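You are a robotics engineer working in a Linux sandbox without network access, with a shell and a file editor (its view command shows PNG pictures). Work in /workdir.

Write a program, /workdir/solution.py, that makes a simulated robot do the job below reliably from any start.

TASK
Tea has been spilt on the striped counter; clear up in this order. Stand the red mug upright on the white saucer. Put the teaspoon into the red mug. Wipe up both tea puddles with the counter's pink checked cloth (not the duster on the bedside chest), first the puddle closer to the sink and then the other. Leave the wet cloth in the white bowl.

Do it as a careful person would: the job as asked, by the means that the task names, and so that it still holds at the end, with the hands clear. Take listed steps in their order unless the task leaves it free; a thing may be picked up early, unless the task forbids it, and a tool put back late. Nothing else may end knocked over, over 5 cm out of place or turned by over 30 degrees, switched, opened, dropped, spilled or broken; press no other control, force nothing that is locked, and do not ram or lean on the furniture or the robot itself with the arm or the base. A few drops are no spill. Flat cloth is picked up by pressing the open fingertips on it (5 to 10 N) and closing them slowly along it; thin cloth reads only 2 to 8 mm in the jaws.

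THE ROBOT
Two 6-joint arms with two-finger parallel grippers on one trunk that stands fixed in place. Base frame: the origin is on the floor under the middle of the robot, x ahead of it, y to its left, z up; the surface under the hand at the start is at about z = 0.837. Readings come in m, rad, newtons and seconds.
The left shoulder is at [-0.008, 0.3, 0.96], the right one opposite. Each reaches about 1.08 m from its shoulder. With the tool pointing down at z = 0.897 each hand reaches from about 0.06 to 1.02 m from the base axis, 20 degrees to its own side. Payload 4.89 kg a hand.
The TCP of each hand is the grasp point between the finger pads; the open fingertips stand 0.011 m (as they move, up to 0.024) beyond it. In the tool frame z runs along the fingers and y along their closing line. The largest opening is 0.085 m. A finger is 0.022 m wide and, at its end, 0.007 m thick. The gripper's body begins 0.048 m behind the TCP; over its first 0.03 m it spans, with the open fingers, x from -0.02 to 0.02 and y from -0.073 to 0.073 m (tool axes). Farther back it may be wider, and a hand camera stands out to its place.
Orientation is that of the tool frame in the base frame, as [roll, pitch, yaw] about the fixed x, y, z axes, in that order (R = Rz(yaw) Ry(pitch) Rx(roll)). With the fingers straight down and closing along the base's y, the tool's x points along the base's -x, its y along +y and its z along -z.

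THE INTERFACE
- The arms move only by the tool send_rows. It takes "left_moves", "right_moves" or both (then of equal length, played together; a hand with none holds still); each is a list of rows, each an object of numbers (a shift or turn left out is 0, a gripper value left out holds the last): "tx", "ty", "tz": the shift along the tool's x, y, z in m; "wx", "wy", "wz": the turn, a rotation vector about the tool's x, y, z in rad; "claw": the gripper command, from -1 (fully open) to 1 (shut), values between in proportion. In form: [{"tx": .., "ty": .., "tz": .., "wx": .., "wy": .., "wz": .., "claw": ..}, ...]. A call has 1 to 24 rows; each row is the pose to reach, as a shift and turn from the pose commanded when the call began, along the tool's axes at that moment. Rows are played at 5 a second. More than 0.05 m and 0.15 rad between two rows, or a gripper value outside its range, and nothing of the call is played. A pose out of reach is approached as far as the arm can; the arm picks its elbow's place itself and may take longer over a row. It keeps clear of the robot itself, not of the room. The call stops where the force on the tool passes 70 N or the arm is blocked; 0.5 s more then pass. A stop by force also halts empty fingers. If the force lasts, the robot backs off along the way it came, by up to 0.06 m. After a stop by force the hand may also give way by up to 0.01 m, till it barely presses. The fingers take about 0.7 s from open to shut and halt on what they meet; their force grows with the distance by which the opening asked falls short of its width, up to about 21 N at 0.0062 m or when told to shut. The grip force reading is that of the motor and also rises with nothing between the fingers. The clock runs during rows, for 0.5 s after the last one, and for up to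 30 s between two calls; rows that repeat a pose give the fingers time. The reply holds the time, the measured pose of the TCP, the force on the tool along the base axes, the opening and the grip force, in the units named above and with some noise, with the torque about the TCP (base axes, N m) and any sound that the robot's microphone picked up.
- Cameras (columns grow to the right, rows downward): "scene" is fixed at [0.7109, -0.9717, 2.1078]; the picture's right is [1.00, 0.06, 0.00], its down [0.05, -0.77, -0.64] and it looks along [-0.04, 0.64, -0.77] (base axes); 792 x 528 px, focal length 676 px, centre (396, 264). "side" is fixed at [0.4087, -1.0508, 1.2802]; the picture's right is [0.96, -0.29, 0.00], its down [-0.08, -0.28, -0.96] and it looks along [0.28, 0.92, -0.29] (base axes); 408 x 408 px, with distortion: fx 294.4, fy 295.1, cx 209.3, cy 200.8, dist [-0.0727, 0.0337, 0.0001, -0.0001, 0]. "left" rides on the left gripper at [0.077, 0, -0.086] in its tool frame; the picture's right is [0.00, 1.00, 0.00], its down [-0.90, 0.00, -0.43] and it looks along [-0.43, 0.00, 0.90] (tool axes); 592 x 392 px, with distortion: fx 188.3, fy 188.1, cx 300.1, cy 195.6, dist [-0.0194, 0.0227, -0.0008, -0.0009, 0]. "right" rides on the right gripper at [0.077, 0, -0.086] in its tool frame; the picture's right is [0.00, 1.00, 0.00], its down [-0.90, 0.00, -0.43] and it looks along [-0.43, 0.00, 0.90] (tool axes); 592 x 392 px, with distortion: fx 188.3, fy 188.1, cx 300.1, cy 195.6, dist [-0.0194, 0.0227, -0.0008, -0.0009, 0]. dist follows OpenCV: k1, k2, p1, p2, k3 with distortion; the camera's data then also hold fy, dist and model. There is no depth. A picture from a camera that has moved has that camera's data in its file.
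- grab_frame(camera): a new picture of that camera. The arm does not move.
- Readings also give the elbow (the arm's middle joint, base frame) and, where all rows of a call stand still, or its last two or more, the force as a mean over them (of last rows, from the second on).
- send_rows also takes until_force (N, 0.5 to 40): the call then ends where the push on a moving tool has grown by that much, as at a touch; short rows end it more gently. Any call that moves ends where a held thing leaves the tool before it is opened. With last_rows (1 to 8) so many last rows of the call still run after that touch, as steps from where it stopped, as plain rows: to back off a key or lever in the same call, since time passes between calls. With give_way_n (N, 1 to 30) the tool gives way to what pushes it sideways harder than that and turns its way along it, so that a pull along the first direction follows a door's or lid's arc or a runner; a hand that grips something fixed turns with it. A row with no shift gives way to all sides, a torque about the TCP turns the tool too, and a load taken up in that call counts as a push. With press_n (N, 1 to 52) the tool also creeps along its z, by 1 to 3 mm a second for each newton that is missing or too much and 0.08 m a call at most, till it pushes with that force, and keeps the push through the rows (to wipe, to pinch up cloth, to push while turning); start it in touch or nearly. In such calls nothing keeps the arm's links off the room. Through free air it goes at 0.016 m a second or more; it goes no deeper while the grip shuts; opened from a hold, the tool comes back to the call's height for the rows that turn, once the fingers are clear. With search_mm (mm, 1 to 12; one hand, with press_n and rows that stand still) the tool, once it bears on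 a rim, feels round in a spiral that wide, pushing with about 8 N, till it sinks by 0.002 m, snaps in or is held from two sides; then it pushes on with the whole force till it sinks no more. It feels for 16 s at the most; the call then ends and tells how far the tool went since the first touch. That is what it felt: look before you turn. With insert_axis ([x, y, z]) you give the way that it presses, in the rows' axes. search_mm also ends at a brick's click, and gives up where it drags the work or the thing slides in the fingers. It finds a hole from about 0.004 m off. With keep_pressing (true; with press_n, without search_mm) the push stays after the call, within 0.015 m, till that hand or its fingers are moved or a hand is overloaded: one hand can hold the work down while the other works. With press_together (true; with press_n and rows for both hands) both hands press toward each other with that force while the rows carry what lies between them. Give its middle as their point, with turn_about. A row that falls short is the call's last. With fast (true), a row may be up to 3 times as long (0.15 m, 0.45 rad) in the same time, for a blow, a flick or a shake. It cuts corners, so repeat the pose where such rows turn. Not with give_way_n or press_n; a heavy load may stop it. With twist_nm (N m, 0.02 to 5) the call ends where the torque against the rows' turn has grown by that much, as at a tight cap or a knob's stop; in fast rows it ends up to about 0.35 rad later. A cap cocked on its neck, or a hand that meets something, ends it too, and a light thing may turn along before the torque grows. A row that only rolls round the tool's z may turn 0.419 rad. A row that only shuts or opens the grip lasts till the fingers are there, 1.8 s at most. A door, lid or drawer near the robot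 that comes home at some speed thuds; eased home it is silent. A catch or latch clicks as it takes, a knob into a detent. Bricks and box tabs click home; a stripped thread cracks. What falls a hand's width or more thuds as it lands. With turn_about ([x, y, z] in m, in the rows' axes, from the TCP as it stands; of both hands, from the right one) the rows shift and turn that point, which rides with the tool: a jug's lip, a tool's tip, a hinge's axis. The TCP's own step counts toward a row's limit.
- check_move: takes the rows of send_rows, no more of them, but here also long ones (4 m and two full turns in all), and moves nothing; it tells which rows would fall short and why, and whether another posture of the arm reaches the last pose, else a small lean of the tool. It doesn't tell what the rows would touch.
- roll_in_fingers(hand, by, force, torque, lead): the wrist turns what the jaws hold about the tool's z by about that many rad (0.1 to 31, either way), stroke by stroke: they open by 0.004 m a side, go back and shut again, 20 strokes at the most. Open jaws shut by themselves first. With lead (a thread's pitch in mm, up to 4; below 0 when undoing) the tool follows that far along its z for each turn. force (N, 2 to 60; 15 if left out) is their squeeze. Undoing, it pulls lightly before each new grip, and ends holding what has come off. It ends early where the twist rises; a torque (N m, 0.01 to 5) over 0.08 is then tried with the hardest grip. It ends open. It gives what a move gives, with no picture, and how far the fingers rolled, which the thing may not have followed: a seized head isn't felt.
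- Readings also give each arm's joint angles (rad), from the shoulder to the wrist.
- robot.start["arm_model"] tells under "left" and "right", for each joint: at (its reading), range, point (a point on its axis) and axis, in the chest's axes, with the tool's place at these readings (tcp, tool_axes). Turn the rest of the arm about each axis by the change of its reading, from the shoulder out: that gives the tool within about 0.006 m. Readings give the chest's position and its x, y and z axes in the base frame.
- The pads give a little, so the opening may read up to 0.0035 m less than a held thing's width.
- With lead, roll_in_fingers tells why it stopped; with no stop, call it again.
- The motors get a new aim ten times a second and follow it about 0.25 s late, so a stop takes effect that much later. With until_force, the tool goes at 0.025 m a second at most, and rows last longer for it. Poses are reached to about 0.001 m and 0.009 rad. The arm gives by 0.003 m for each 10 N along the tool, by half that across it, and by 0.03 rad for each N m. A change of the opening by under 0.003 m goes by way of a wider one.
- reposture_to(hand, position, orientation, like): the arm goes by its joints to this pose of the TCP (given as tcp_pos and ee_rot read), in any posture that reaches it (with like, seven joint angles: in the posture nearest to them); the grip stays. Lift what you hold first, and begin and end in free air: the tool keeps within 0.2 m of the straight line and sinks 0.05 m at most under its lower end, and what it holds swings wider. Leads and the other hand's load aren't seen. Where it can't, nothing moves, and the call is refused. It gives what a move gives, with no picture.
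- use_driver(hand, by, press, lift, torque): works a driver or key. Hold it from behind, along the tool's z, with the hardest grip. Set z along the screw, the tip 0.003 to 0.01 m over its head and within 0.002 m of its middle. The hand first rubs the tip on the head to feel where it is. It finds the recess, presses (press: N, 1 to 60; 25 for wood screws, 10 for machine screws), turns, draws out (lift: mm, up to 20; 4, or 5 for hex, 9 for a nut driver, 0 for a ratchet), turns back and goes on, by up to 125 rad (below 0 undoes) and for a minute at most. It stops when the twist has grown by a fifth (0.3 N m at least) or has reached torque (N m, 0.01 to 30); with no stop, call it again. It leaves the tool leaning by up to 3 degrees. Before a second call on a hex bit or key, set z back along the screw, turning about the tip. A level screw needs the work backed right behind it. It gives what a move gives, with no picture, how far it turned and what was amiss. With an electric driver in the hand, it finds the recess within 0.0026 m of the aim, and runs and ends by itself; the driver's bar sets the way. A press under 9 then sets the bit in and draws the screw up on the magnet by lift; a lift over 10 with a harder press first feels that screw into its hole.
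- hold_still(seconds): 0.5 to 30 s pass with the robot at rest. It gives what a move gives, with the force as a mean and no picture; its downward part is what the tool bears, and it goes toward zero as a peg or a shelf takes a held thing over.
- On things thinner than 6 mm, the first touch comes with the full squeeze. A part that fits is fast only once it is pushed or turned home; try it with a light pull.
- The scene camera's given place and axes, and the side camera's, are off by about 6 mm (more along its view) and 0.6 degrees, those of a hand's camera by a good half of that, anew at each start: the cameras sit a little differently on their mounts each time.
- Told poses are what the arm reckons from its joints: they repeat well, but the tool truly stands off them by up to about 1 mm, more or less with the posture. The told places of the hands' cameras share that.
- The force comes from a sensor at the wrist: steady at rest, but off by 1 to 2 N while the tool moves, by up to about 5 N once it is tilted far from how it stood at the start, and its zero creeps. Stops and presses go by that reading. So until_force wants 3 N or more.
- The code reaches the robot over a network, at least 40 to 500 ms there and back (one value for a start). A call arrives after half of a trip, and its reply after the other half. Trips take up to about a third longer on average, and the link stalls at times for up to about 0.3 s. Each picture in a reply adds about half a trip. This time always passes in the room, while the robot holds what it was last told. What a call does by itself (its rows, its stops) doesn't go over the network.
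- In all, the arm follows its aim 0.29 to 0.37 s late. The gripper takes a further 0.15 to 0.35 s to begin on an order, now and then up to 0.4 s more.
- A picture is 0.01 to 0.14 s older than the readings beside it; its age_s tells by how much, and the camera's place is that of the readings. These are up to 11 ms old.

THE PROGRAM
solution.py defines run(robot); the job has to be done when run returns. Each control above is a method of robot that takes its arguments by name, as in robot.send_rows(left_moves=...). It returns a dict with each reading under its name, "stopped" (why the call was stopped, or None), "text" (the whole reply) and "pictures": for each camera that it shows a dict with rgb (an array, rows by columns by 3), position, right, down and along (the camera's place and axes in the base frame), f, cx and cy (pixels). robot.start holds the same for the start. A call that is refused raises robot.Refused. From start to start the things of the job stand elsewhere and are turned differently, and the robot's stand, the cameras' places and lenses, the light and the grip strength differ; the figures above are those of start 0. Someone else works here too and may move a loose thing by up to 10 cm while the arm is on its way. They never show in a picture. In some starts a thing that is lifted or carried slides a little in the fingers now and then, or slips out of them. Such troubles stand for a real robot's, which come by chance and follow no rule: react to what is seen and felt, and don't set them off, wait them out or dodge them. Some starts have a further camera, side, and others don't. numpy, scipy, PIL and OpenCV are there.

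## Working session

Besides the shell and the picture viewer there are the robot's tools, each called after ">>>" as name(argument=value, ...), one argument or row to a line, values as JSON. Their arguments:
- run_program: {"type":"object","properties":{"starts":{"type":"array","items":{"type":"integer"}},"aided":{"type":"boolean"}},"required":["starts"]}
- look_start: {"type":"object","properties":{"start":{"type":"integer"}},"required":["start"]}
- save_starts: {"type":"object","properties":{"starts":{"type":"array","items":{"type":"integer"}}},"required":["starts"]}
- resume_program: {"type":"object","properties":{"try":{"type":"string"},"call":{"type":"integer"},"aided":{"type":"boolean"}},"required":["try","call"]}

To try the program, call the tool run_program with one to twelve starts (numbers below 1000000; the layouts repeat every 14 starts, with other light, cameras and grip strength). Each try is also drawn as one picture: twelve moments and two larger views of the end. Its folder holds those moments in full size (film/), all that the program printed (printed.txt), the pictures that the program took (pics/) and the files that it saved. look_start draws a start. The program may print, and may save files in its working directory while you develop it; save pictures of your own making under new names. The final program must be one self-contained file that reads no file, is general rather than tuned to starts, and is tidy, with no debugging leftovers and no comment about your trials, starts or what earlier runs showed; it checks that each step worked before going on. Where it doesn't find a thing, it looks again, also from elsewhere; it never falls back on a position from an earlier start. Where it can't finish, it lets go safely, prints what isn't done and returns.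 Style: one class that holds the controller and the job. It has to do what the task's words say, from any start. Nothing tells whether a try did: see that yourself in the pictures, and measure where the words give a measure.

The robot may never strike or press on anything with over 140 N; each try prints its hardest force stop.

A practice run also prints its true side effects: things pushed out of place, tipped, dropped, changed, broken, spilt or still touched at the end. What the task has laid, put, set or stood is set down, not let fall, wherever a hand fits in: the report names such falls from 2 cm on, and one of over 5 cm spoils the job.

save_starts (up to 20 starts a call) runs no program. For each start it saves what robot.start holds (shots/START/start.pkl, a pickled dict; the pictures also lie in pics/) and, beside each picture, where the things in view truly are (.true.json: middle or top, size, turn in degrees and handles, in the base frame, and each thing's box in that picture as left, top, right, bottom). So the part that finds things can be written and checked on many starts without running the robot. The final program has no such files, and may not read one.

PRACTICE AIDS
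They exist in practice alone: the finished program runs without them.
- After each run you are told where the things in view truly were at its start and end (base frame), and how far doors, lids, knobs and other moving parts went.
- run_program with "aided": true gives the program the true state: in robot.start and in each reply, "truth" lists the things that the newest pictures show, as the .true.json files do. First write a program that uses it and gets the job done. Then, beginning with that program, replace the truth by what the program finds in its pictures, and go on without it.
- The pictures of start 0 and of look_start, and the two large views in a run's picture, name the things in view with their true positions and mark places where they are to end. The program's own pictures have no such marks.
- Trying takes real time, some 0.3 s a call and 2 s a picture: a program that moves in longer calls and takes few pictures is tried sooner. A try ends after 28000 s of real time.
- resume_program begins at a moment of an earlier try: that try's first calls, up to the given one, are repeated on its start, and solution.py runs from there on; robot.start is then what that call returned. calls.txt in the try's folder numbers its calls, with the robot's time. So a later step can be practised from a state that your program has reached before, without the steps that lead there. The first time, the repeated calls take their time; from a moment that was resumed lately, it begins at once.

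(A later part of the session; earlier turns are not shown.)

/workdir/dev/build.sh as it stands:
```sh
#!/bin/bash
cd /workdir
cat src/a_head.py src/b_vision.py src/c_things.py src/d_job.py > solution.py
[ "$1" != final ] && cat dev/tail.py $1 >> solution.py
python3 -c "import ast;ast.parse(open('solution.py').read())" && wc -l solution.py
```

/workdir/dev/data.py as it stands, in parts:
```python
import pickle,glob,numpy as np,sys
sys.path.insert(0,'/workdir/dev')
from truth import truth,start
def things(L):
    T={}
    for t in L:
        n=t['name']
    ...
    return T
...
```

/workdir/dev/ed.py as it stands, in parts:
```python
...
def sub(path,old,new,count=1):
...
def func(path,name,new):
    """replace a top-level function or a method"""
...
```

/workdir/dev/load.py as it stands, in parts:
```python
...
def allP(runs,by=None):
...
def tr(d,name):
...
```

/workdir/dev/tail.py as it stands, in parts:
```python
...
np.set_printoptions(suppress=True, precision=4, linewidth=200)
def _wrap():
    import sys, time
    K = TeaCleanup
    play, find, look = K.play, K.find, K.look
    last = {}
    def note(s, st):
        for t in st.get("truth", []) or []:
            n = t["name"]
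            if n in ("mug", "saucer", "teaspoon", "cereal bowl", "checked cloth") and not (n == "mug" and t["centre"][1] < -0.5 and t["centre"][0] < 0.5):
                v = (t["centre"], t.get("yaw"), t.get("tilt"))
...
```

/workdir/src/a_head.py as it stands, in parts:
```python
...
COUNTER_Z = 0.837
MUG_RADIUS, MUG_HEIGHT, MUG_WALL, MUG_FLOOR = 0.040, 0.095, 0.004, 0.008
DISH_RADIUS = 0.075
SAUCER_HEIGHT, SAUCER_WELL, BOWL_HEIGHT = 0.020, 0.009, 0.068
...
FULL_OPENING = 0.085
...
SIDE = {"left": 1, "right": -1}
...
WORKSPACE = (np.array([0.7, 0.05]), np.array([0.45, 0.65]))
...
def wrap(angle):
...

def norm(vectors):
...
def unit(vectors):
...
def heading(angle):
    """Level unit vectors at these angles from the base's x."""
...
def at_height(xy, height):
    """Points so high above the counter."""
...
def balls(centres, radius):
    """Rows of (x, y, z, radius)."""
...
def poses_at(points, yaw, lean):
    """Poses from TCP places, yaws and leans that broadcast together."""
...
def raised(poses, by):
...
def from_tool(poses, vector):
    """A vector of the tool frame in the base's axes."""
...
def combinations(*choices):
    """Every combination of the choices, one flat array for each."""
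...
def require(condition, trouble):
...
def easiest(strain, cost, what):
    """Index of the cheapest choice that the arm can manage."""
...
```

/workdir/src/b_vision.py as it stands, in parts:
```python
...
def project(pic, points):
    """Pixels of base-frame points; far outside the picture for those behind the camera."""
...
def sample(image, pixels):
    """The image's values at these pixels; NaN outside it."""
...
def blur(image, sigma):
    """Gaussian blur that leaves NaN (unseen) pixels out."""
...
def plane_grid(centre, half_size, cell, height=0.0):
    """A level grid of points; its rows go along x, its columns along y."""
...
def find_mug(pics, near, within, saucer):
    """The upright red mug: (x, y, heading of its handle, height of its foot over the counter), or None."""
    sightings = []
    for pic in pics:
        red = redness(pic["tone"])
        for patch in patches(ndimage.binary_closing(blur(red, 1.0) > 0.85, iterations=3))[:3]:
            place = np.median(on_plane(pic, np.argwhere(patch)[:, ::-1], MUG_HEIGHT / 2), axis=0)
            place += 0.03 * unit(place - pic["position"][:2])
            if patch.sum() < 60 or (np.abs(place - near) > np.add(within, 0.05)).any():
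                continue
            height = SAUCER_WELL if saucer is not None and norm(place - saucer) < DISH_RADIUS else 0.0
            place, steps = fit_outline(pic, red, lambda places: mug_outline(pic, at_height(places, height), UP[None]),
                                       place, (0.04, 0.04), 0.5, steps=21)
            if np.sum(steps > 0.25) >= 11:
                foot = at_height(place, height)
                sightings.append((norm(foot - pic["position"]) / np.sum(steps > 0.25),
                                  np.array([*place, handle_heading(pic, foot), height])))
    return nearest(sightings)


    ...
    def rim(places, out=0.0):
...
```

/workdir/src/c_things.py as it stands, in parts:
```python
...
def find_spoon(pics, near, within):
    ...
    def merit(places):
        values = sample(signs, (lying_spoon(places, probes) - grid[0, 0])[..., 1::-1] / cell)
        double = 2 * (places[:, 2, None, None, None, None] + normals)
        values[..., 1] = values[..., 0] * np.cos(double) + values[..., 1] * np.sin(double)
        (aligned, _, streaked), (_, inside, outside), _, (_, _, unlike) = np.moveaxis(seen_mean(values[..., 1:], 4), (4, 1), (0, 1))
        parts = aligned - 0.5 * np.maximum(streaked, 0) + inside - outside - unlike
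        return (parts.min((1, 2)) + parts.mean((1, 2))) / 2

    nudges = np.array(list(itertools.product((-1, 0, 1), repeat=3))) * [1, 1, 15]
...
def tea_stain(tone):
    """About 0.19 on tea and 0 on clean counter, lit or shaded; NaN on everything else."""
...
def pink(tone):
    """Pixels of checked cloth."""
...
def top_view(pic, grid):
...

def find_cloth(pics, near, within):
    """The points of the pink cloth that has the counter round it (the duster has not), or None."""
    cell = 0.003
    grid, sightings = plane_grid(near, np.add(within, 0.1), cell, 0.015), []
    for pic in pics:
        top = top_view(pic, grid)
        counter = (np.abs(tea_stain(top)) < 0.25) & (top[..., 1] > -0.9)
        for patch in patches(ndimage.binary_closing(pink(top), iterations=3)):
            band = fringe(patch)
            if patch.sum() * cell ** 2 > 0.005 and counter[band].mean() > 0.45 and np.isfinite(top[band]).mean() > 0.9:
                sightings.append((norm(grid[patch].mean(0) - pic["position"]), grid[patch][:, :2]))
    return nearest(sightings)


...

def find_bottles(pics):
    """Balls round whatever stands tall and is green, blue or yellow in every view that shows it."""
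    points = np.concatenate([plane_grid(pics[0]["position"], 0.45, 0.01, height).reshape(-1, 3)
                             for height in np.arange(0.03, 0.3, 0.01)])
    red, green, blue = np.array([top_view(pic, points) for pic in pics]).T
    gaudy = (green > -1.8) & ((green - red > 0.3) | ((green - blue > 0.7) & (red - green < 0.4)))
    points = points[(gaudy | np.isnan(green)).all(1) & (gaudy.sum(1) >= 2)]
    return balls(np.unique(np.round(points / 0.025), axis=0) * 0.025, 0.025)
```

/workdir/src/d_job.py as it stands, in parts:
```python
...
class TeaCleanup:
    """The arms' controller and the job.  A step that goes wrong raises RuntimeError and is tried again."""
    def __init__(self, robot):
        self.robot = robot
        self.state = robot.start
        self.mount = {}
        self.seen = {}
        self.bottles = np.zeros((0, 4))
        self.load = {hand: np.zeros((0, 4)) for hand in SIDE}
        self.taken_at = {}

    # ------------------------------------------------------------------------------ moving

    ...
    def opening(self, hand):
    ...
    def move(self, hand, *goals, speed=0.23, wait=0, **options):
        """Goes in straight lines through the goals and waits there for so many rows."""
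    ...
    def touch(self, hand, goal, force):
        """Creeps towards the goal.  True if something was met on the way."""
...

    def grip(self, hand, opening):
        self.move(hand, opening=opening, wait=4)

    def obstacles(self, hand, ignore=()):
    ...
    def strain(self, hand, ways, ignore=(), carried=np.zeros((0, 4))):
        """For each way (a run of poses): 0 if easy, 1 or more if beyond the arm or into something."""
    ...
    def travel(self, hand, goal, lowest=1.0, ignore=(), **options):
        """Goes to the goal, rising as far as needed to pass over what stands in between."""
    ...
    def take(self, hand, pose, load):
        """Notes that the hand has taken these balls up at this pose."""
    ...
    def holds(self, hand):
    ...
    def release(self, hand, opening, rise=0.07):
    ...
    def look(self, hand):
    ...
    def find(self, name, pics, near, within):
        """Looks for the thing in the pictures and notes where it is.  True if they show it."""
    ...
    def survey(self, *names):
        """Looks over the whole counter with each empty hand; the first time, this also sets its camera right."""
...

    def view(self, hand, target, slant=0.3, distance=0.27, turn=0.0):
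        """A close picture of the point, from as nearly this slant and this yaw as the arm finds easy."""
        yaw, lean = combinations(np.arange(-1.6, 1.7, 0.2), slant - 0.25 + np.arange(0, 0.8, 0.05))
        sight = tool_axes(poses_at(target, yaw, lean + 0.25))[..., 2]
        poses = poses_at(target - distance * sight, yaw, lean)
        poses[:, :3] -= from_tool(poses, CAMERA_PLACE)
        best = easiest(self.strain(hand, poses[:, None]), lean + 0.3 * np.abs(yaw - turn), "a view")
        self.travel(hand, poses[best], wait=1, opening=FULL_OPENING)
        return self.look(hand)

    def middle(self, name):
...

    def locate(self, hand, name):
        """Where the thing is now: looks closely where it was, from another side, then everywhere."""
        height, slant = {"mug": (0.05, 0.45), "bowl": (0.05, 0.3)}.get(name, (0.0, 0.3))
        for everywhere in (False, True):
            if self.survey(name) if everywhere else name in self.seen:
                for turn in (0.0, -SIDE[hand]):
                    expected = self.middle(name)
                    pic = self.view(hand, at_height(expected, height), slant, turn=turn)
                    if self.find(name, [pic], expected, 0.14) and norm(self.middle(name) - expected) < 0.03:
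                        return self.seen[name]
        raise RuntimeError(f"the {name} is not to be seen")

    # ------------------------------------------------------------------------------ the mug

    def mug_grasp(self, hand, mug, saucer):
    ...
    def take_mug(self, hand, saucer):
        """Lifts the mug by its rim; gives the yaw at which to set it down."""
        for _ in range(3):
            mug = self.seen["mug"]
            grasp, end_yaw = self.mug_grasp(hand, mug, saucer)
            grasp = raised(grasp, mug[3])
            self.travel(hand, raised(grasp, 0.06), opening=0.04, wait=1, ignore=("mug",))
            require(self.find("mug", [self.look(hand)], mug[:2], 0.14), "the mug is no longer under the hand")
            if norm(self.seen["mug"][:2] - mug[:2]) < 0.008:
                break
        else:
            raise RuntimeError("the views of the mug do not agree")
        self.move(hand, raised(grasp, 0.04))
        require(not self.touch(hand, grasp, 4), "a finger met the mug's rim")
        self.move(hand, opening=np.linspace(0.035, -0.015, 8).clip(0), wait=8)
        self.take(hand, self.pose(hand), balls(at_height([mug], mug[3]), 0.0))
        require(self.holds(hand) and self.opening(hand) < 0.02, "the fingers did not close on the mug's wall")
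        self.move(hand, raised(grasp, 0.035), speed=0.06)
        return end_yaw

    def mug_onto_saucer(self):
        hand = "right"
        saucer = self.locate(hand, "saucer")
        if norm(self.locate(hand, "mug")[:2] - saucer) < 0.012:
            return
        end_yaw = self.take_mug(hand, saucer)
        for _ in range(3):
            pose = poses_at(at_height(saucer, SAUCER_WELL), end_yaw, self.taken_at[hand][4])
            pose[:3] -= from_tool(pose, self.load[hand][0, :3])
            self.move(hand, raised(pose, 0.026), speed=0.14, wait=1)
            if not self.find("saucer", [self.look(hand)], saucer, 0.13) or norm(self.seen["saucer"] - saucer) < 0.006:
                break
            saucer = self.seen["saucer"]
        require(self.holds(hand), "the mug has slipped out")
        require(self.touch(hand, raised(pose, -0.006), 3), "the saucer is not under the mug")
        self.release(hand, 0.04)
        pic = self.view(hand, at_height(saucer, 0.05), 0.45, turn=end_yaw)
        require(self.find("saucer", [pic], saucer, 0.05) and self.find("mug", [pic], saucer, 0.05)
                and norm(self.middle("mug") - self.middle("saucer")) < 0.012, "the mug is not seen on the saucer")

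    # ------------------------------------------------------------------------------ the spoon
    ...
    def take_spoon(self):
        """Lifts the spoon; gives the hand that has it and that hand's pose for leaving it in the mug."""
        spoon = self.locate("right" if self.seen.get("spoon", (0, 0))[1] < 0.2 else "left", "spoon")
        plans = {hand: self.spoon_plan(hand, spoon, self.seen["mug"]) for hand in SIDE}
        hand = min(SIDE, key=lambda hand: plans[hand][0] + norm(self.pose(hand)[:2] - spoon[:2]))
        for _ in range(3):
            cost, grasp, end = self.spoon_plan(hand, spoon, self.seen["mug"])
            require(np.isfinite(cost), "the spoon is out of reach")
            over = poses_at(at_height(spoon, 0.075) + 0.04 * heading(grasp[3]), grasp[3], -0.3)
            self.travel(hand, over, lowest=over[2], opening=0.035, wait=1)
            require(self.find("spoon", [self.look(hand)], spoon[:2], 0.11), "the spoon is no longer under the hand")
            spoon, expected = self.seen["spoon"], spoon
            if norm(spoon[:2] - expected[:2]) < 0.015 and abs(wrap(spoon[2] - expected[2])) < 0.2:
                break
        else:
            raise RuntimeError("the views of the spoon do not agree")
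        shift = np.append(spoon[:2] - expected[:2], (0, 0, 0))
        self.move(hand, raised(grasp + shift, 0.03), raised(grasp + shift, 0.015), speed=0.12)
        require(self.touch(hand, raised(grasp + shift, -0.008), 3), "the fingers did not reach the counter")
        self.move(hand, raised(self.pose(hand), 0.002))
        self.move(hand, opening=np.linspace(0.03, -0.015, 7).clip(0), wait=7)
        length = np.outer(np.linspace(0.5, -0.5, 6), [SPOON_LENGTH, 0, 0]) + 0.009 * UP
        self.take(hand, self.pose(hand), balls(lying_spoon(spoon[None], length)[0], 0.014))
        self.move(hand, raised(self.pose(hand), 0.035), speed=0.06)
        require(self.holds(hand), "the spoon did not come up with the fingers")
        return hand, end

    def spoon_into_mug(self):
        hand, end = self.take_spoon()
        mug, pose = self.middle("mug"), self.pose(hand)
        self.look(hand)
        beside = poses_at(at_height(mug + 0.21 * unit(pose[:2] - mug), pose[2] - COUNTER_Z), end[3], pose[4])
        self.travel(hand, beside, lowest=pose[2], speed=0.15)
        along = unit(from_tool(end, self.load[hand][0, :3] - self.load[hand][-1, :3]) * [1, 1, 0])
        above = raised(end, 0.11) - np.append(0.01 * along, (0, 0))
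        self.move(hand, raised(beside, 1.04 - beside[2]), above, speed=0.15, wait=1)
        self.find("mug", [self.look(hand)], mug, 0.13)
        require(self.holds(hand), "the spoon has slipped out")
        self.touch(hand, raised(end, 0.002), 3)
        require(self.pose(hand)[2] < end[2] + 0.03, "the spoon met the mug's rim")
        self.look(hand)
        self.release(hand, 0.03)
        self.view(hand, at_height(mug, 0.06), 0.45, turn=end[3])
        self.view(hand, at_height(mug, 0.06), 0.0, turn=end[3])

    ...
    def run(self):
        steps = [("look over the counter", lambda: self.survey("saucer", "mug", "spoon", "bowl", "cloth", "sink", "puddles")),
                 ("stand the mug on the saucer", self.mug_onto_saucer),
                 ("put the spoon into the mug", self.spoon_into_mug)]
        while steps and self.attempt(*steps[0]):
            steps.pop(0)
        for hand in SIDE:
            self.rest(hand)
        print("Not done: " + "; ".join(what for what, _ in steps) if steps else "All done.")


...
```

View /workdir/dev/a.png

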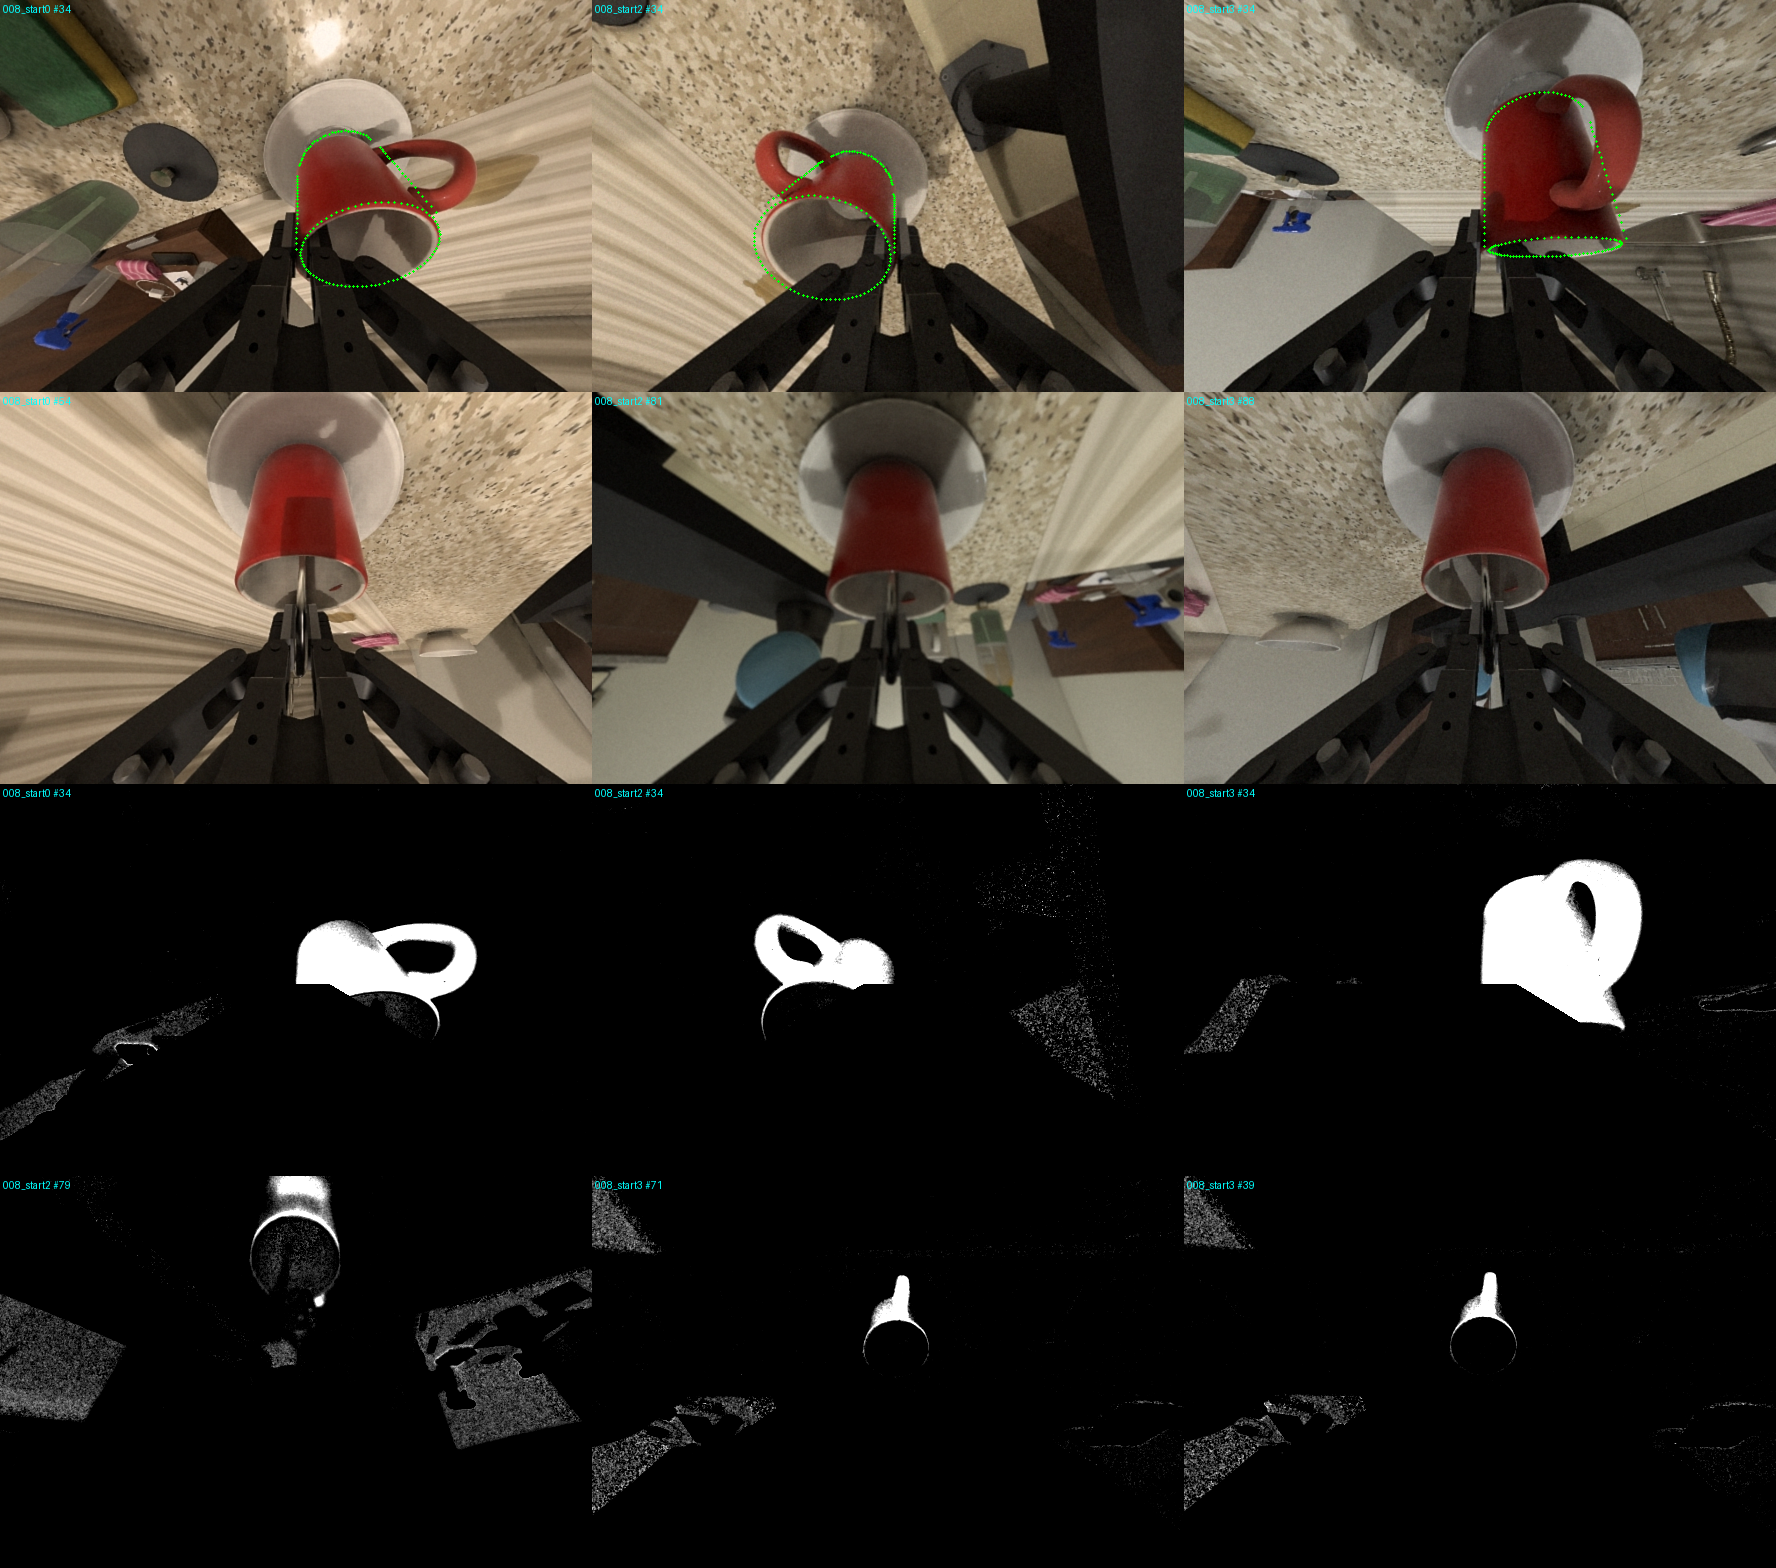

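```bash
cd /workdir/dev; python3 - <<'E'
from ed import *
sub(V,'''place, (0.04, 0.04), 0.5, steps=21)
            if np.sum(steps > 0.25) >= 11:''','''place, (0.055, 0.055), 0.4, steps=27)
            if np.sum(steps > 0.15) >= 10:''')
sub(V,'''/ np.sum(steps > 0.25),''','''/ np.sum(steps > 0.15),''')
sub(C,'''        return (parts.min((1, 2)) + parts.mean((1, 2))) / 2
''','''        return (parts.min((1, 2)) + parts.mean((1, 2))) / 2 + 0.15 * (norm(places[:, :2] - near) < 0.01)
''')
s=open(C).read().replace('''def find_bottles(''','''def change_in_mug(before, after, mug):
    """The share of the mug's opening that differs between two pictures taken from one place."""
    grid = plane_grid(mug, 0.05, 0.001, mug[3] + MUG_HEIGHT)
    old, new = (np.nan_to_num(top_view(pic, grid)[..., 1]) for pic in (before, after))
    inside = norm(grid[..., :2] - mug[:2]) < MUG_RADIUS - 0.008
    new -= np.median((new - old)[inside])
    excess = np.maximum(new - ndimage.maximum_filter(old, 7), ndimage.minimum_filter(old, 7) - new)
    return np.mean(excess[inside] > 0.1)


def find_bottles(''')
open(C,'w').write(s)

sub(J,'''        self.taken_at = {}
''','''        self.taken_at = {}
        self.empty_mug = None
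''')
sub(J,'''    def grip(self, hand, opening):
        self.move(hand, opening=opening, wait=4)
''','''    def shut(self, hand, rows=6, **options):
        self.move(hand, opening=np.linspace(min(self.opening(hand), FULL_OPENING), 0, rows + 1)[1:], wait=rows, **options)
''')
sub(J,'''        self.move(hand, opening=np.linspace(0.035, -0.015, 8).clip(0), wait=8)\n''','''        self.shut(hand)\n''')
sub(J,'''        self.move(hand, opening=np.linspace(0.03, -0.015, 7).clip(0), wait=7)\n''','''        self.shut(hand)\n''')
func(J,'locate','''
    def locate(self, hand, name):
        """Where the thing is now: looks closely where it was, from another side, then everywhere."""
        height, slant, distance = {"mug": (0.05, 0.7, 0.26), "bowl": (0.05, 0.3, 0.27),
                                   "spoon": (0.0, 0.3, 0.23)}.get(name, (0.0, 0.3, 0.29))
        for everywhere in (False, True):
            if self.survey(name) if everywhere else name in self.seen:
                for turn in (0.0, -SIDE[hand], 0.6 * SIDE[hand]):
                    expected = self.middle(name)
                    pic = self.view(hand, at_height(expected, height), slant, distance, turn)
                    if self.find(name, [pic], expected, 0.14) and norm(self.middle(name) - expected) < 0.03:
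                        return self.seen[name]
        raise RuntimeError(f"the {name} is not to be seen")
''')
sub(J,'''def view(self, hand, target, slant=0.3, distance=0.27, turn=0.0):''','''def view(self, hand, target, slant, distance, turn):''')
sub(J,'''        pic = self.view(hand, at_height(saucer, 0.05), 0.45, turn=end_yaw)
        require(self.find("saucer", [pic], saucer, 0.05) and self.find("mug", [pic], saucer, 0.05)
                and norm(self.middle("mug") - self.middle("saucer")) < 0.012, "the mug is not seen on the saucer")
''','''        self.seen["mug"][:2] = saucer
        pic = self.view(hand, at_height(saucer, 0.05), 0.7, 0.26, 0.0)
        self.find("saucer", [pic], saucer, 0.12)
        require(self.find("mug", [pic], saucer, 0.05) and norm(self.middle("mug") - self.middle("saucer")) < 0.012,
                "the mug is not seen on the saucer")
''')
func(J,'spoon_into_mug','''
    def spoon_is_in(self):
        """True once the inside of the mug looks different from how it did at the first call."""
        if self.empty_mug is None:
            self.empty_mug = self.view("right", at_height(self.seen["mug"], 0.08), 0.2, 0.22, 0.0), self.pose("right")
            return False
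        before, pose = self.empty_mug
        self.travel("right", pose, opening=FULL_OPENING, wait=1)
        share = change_in_mug(before, self.look("right"), self.seen["mug"])
        print("SHARE", share)
        return share > 0.02

    def spoon_into_mug(self):
        if self.spoon_is_in():
            return
        hand, end = self.take_spoon()
        mug, pose = self.middle("mug"), self.pose(hand)
        beside = poses_at(at_height(mug + 0.21 * unit(pose[:2] - mug), pose[2] - COUNTER_Z), end[3], pose[4])
        self.travel(hand, beside, lowest=pose[2], speed=0.15)
        along = unit(from_tool(end, self.load[hand][0, :3] - self.load[hand][-1, :3]) * [1, 1, 0])
        above = raised(end, 0.11) - np.append(0.01 * along, (0, 0))
        self.move(hand, raised(beside, 1.04 - beside[2]), above, speed=0.15, wait=1)
        self.find("mug", [self.look(hand)], mug, 0.13)
        require(self.holds(hand), "the spoon has slipped out")
        self.touch(hand, end, 3)
        require(self.pose(hand)[2] < end[2] + 0.03, "the spoon met the mug's rim")
        self.release(hand, 0.03)
        require(self.spoon_is_in(), "the spoon is not seen in the mug")

    # ------------------------------------------------------------------------------ the cloth

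    def take_cloth(self, hand):
        """Pinches the cloth up near its middle, where there is counter and not sink under it."""
        if self.holds(hand):
            return
        for _ in range(3):
            cloth = self.locate(hand, "cloth")
            low, high = self.seen["sink"]
            from_sink = norm(cloth - np.clip(cloth, low, high))
            spot = cloth[np.argmin(norm(cloth - cloth.mean(0)) + 3 * np.maximum(0.04 - from_sink, 0))]
            yaw, lean = combinations(np.arange(-1.6, 1.7, 0.2), (0.0, 0.1, 0.2))
            grasps = poses_at(at_height(spot, 0.02), yaw, lean)
            grasp = grasps[easiest(self.strain(hand, grasps[:, None]), np.abs(yaw) + 5 * lean, "the cloth")]
            self.travel(hand, raised(grasp, 0.05), opening=FULL_OPENING)
            pic = self.look(hand)
            under = at_height(cloth[norm(cloth - spot) < 0.04], 0.015)
            if pink(sample(blur(pic["whole_tone"], 3.0), project(pic, under))).mean() > 0.7:
                break
        else:
            raise RuntimeError("the cloth is no longer under the hand")
        require(self.touch(hand, raised(grasp, -0.02), 6), "the fingers did not reach the cloth")
        self.shut(hand, 16, press_n=8)
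        self.take(hand, self.pose(hand), balls(at_height([cloth.mean(0)], 0.04), 0.065))
        self.move(hand, raised(self.pose(hand), 0.05), speed=0.08)
        require(self.holds(hand), "the cloth did not come up with the fingers")

    def look_beside(self, hand, place):
        """A picture of this place on the counter, past the cloth in the hand."""
        ahead, aside, yaw = combinations((0.04, 0.08), (-0.13, 0.13), np.arange(-1.2, 1.3, 0.3))
        spots = at_height(place, 0.2) + ahead[:, None] * heading(yaw) + aside[:, None] * heading(yaw + np.pi / 2)
        poses = poses_at(spots, yaw, 0.0)
        cost = norm(poses - self.pose(hand)) - 10 * ahead
        self.travel(hand, poses[easiest(self.strain(hand, poses[:, None], (), self.load[hand]), cost, "a view")], 0.92)
        return self.look(hand)

    def strokes(self, hand, wet):
        """Poses that rub the cloth to and fro over these points, clear of what stands near."""
        plans, costs = [], []
        for yaw, lean in itertools.product(np.arange(-2.4, 1.7, 0.2), (0.0, 0.1, 0.2, 0.3)):
            axes = np.array([heading(yaw), heading(yaw + np.pi / 2)])[:, :2]
            low, high = np.percentile(wet @ axes.T, (0, 100), axis=0)
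            half = np.maximum((high - low) / 2 + [-0.025, 0.01], [0.0, 0.03])
            corners = np.array([[-1, 1], [-1, -1], [1, -1], [1, 1], [0, 1], [0, -1]]) * half + (low + high) / 2
            poses = poses_at(at_height(corners @ axes, 0.035), yaw, lean)
            poses[:, :2] -= from_tool(poses, self.load[hand][0, :3] * [0.7, 0.7, 0])[:, :2]
            plans.append(poses)
            costs.append(0.3 * abs(yaw - self.pose(hand)[3]) + 4 * lean)
        return plans[easiest(self.strain(hand, np.array(plans)), np.array(costs), "the puddle")]

    def wipe(self, order):
        """Wipes the puddle nearest the sink (0) or the other (1) until no tea shows there."""
        hand = "left"
        require({"sink", "puddles"} <= set(self.seen) or self.survey("sink", "puddles"), "the puddles are not to be seen")
        wet = puddle = sorted(self.seen["puddles"], key=lambda points: norm(points.mean(0) - self.middle("sink")))[order]
        self.take_cloth(hand)
        for _ in range(6):
            strokes = self.strokes(hand, wet)
            self.travel(hand, raised(strokes[0], 0.02), lowest=0.91)
            require(self.touch(hand, raised(strokes[0], -0.02), 4), "the cloth did not reach the counter")
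            strokes[:, 2] = self.pose(hand)[2]
            self.move(hand, *strokes[1:], speed=0.08, press_n=8)
            wet = tea_left(self.look_beside(hand, puddle.mean(0)), puddle)
            print("LEFT", len(wet), len(puddle))
            require(self.holds(hand), "the cloth has slipped out")
            if len(wet) < 0.005 * len(puddle):
                return
        raise RuntimeError("tea is still showing")

    def cloth_into_bowl(self):
        hand = "left"
        require("bowl" in self.seen or self.survey("bowl"), "the bowl is not to be seen")
        self.take_cloth(hand)
        require(self.find("bowl", [self.look_beside(hand, self.seen["bowl"])], self.seen["bowl"], 0.14)
                or self.survey("bowl"), "the bowl is not to be seen")
        bowl = self.seen["bowl"]
        pose = poses_at(at_height(bowl, 0.048), self.pose(hand)[3], 0.0)
        pose[:2] -= from_tool(pose, self.load[hand][0, :3])[:2]
        self.travel(hand, raised(pose, 0.04))
        self.touch(hand, pose, 4)
        self.release(hand, 0.06, 0.09)
        self.seen["cloth"] = bowl
        pic = self.view(hand, at_height(bowl, 0.05), 0.0, 0.27, pose[3])
        self.find("bowl", [pic], bowl, 0.12)
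        require(cloth_in_bowl(pic, self.seen["bowl"]), "the cloth is not seen in the bowl")
''')
sub(J,'''                 ("put the spoon into the mug", self.spoon_into_mug)]''','''                 ("put the spoon into the mug", self.spoon_into_mug),
                 ("wipe the puddle nearer the sink", lambda: self.wipe(0)),
                 ("wipe the other puddle", lambda: self.wipe(1)),
                 ("leave the cloth in the bowl", self.cloth_into_bowl)]''')
s=open(C).read().replace('''def find_cloth(''','''def tea_left(pic, puddle):
    """The points in and round a puddle's place where tea still shows, or that are out of sight."""
    grid = plane_grid(puddle.mean(0), 0.1, 0.003)
    stain = tea_stain(top_view(pic, grid))
    distance = cdist(grid.reshape(-1, 3)[:, :2], puddle).min(1).reshape(stain.shape)
    stain -= np.median(np.append(stain[np.isfinite(stain) & (distance > 0.01)], 0))
    unseen = ndimage.binary_opening(np.isnan(stain) & (distance < 0.003), iterations=3)
    return grid[((stain > 0.085) & (distance < 0.03)) | unseen][:, :2]


def cloth_in_bowl(pic, bowl):
    """True if a view from above shows the cloth, and nearly all of it within the bowl's rim."""
    grid = plane_grid(bowl, 0.12, 0.003, BOWL_HEIGHT)
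    from_middle = norm(grid[pink(top_view(pic, grid))][:, :2] - bowl)
    print("INBOWL", len(from_middle), np.mean(from_middle < DISH_RADIUS))
    return len(from_middle) > 300 and np.mean(from_middle < DISH_RADIUS) > 0.9


def find_cloth(''')
open(C,'w').write(s)

sub('/workdir/dev/tail.py','''def _wrap():
''','''import builtins
def print(*a):
    with open("log.txt", "a") as f: builtins.print(*a, file=f)
    if str(a[0]).startswith(("Try", "Not", "All")): builtins.print(*[str(x)[:200] for x in a])
def _wrap():
''')
open('/workdir/dev/nocloth.py','w').write('''TeaCleanup.wipe = lambda s, k: None
TeaCleanup.cloth_into_bowl = lambda s: None
''')
open('/workdir/dev/onlycloth.py','w').write('''TeaCleanup.mug_onto_saucer = lambda s: None
TeaCleanup.spoon_into_mug = lambda s: None
''')
E
cat > t_mug2.py <<'E'
from load import *
import sys
out={}
for d in allP(sys.argv[1],lambda d:len(d['load'])!=1):
    t=tr(d,'mug')
    if t is None: continue
    if d['by'][0]=='survey' and d['hand'] not in d['mount']: continue
    m=find_mug([d['pic']],*WORKSPACE,tr(d,'saucer')[:2])
    dist=norm(at_height(t,0.05)-d['pic']['position'])
    if dist<0.3 or m is not None: out.setdefault(d['name'].split()[0],[]).append(d['name'].split()[1]+(' None' if m is None else '(%.0f %.0f %.0f°)'%(*(m[:2]-t[:2])*1000,np.degrees(wrap(m[2]-t[2])))))
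for k,v in out.items(): print(k,*v)
E
python3 t_mug2.py '008*'; ./build.sh dev/nocloth.py
```

```text
008/0 #26(2 0 -1°) #28(2 1 -1°) #39(1 1 -2°) #41(-0 3 -170°) #52(0 0 -2°) #54(1 1 -50°) #58(0 0 -2°) #60 None
008/2 #26(2 1 -1°) #28(1 0 3°) #39(1 0 3°) #46(2 -0 -5°) #52(3 -2 -5°) #57(1 -2 171°) #63(1 2 -1°) #68(-1 0 -5°) #79(-1 1 3°) #81 None #85(2 2 -1°) #87 None
008/3 #26(2 -0 1°) #28(2 1 -3°) #39(-1 -1 -2°) #43(-1 -0 -2°) #50(-1 0 2°) #56(0 2 2°) #61(-1 -3 -2°) #63(-1 -2 -2°) #67(-3 -3 2°) #71(-1 -0 -2°) #73(-1 -1 -2°) #75(-0 1 2°) #86(-0 -1 -2°) #88(-2 -2 -38°) #92(-1 -1 -2°) #94 None
1085 solution.py
```

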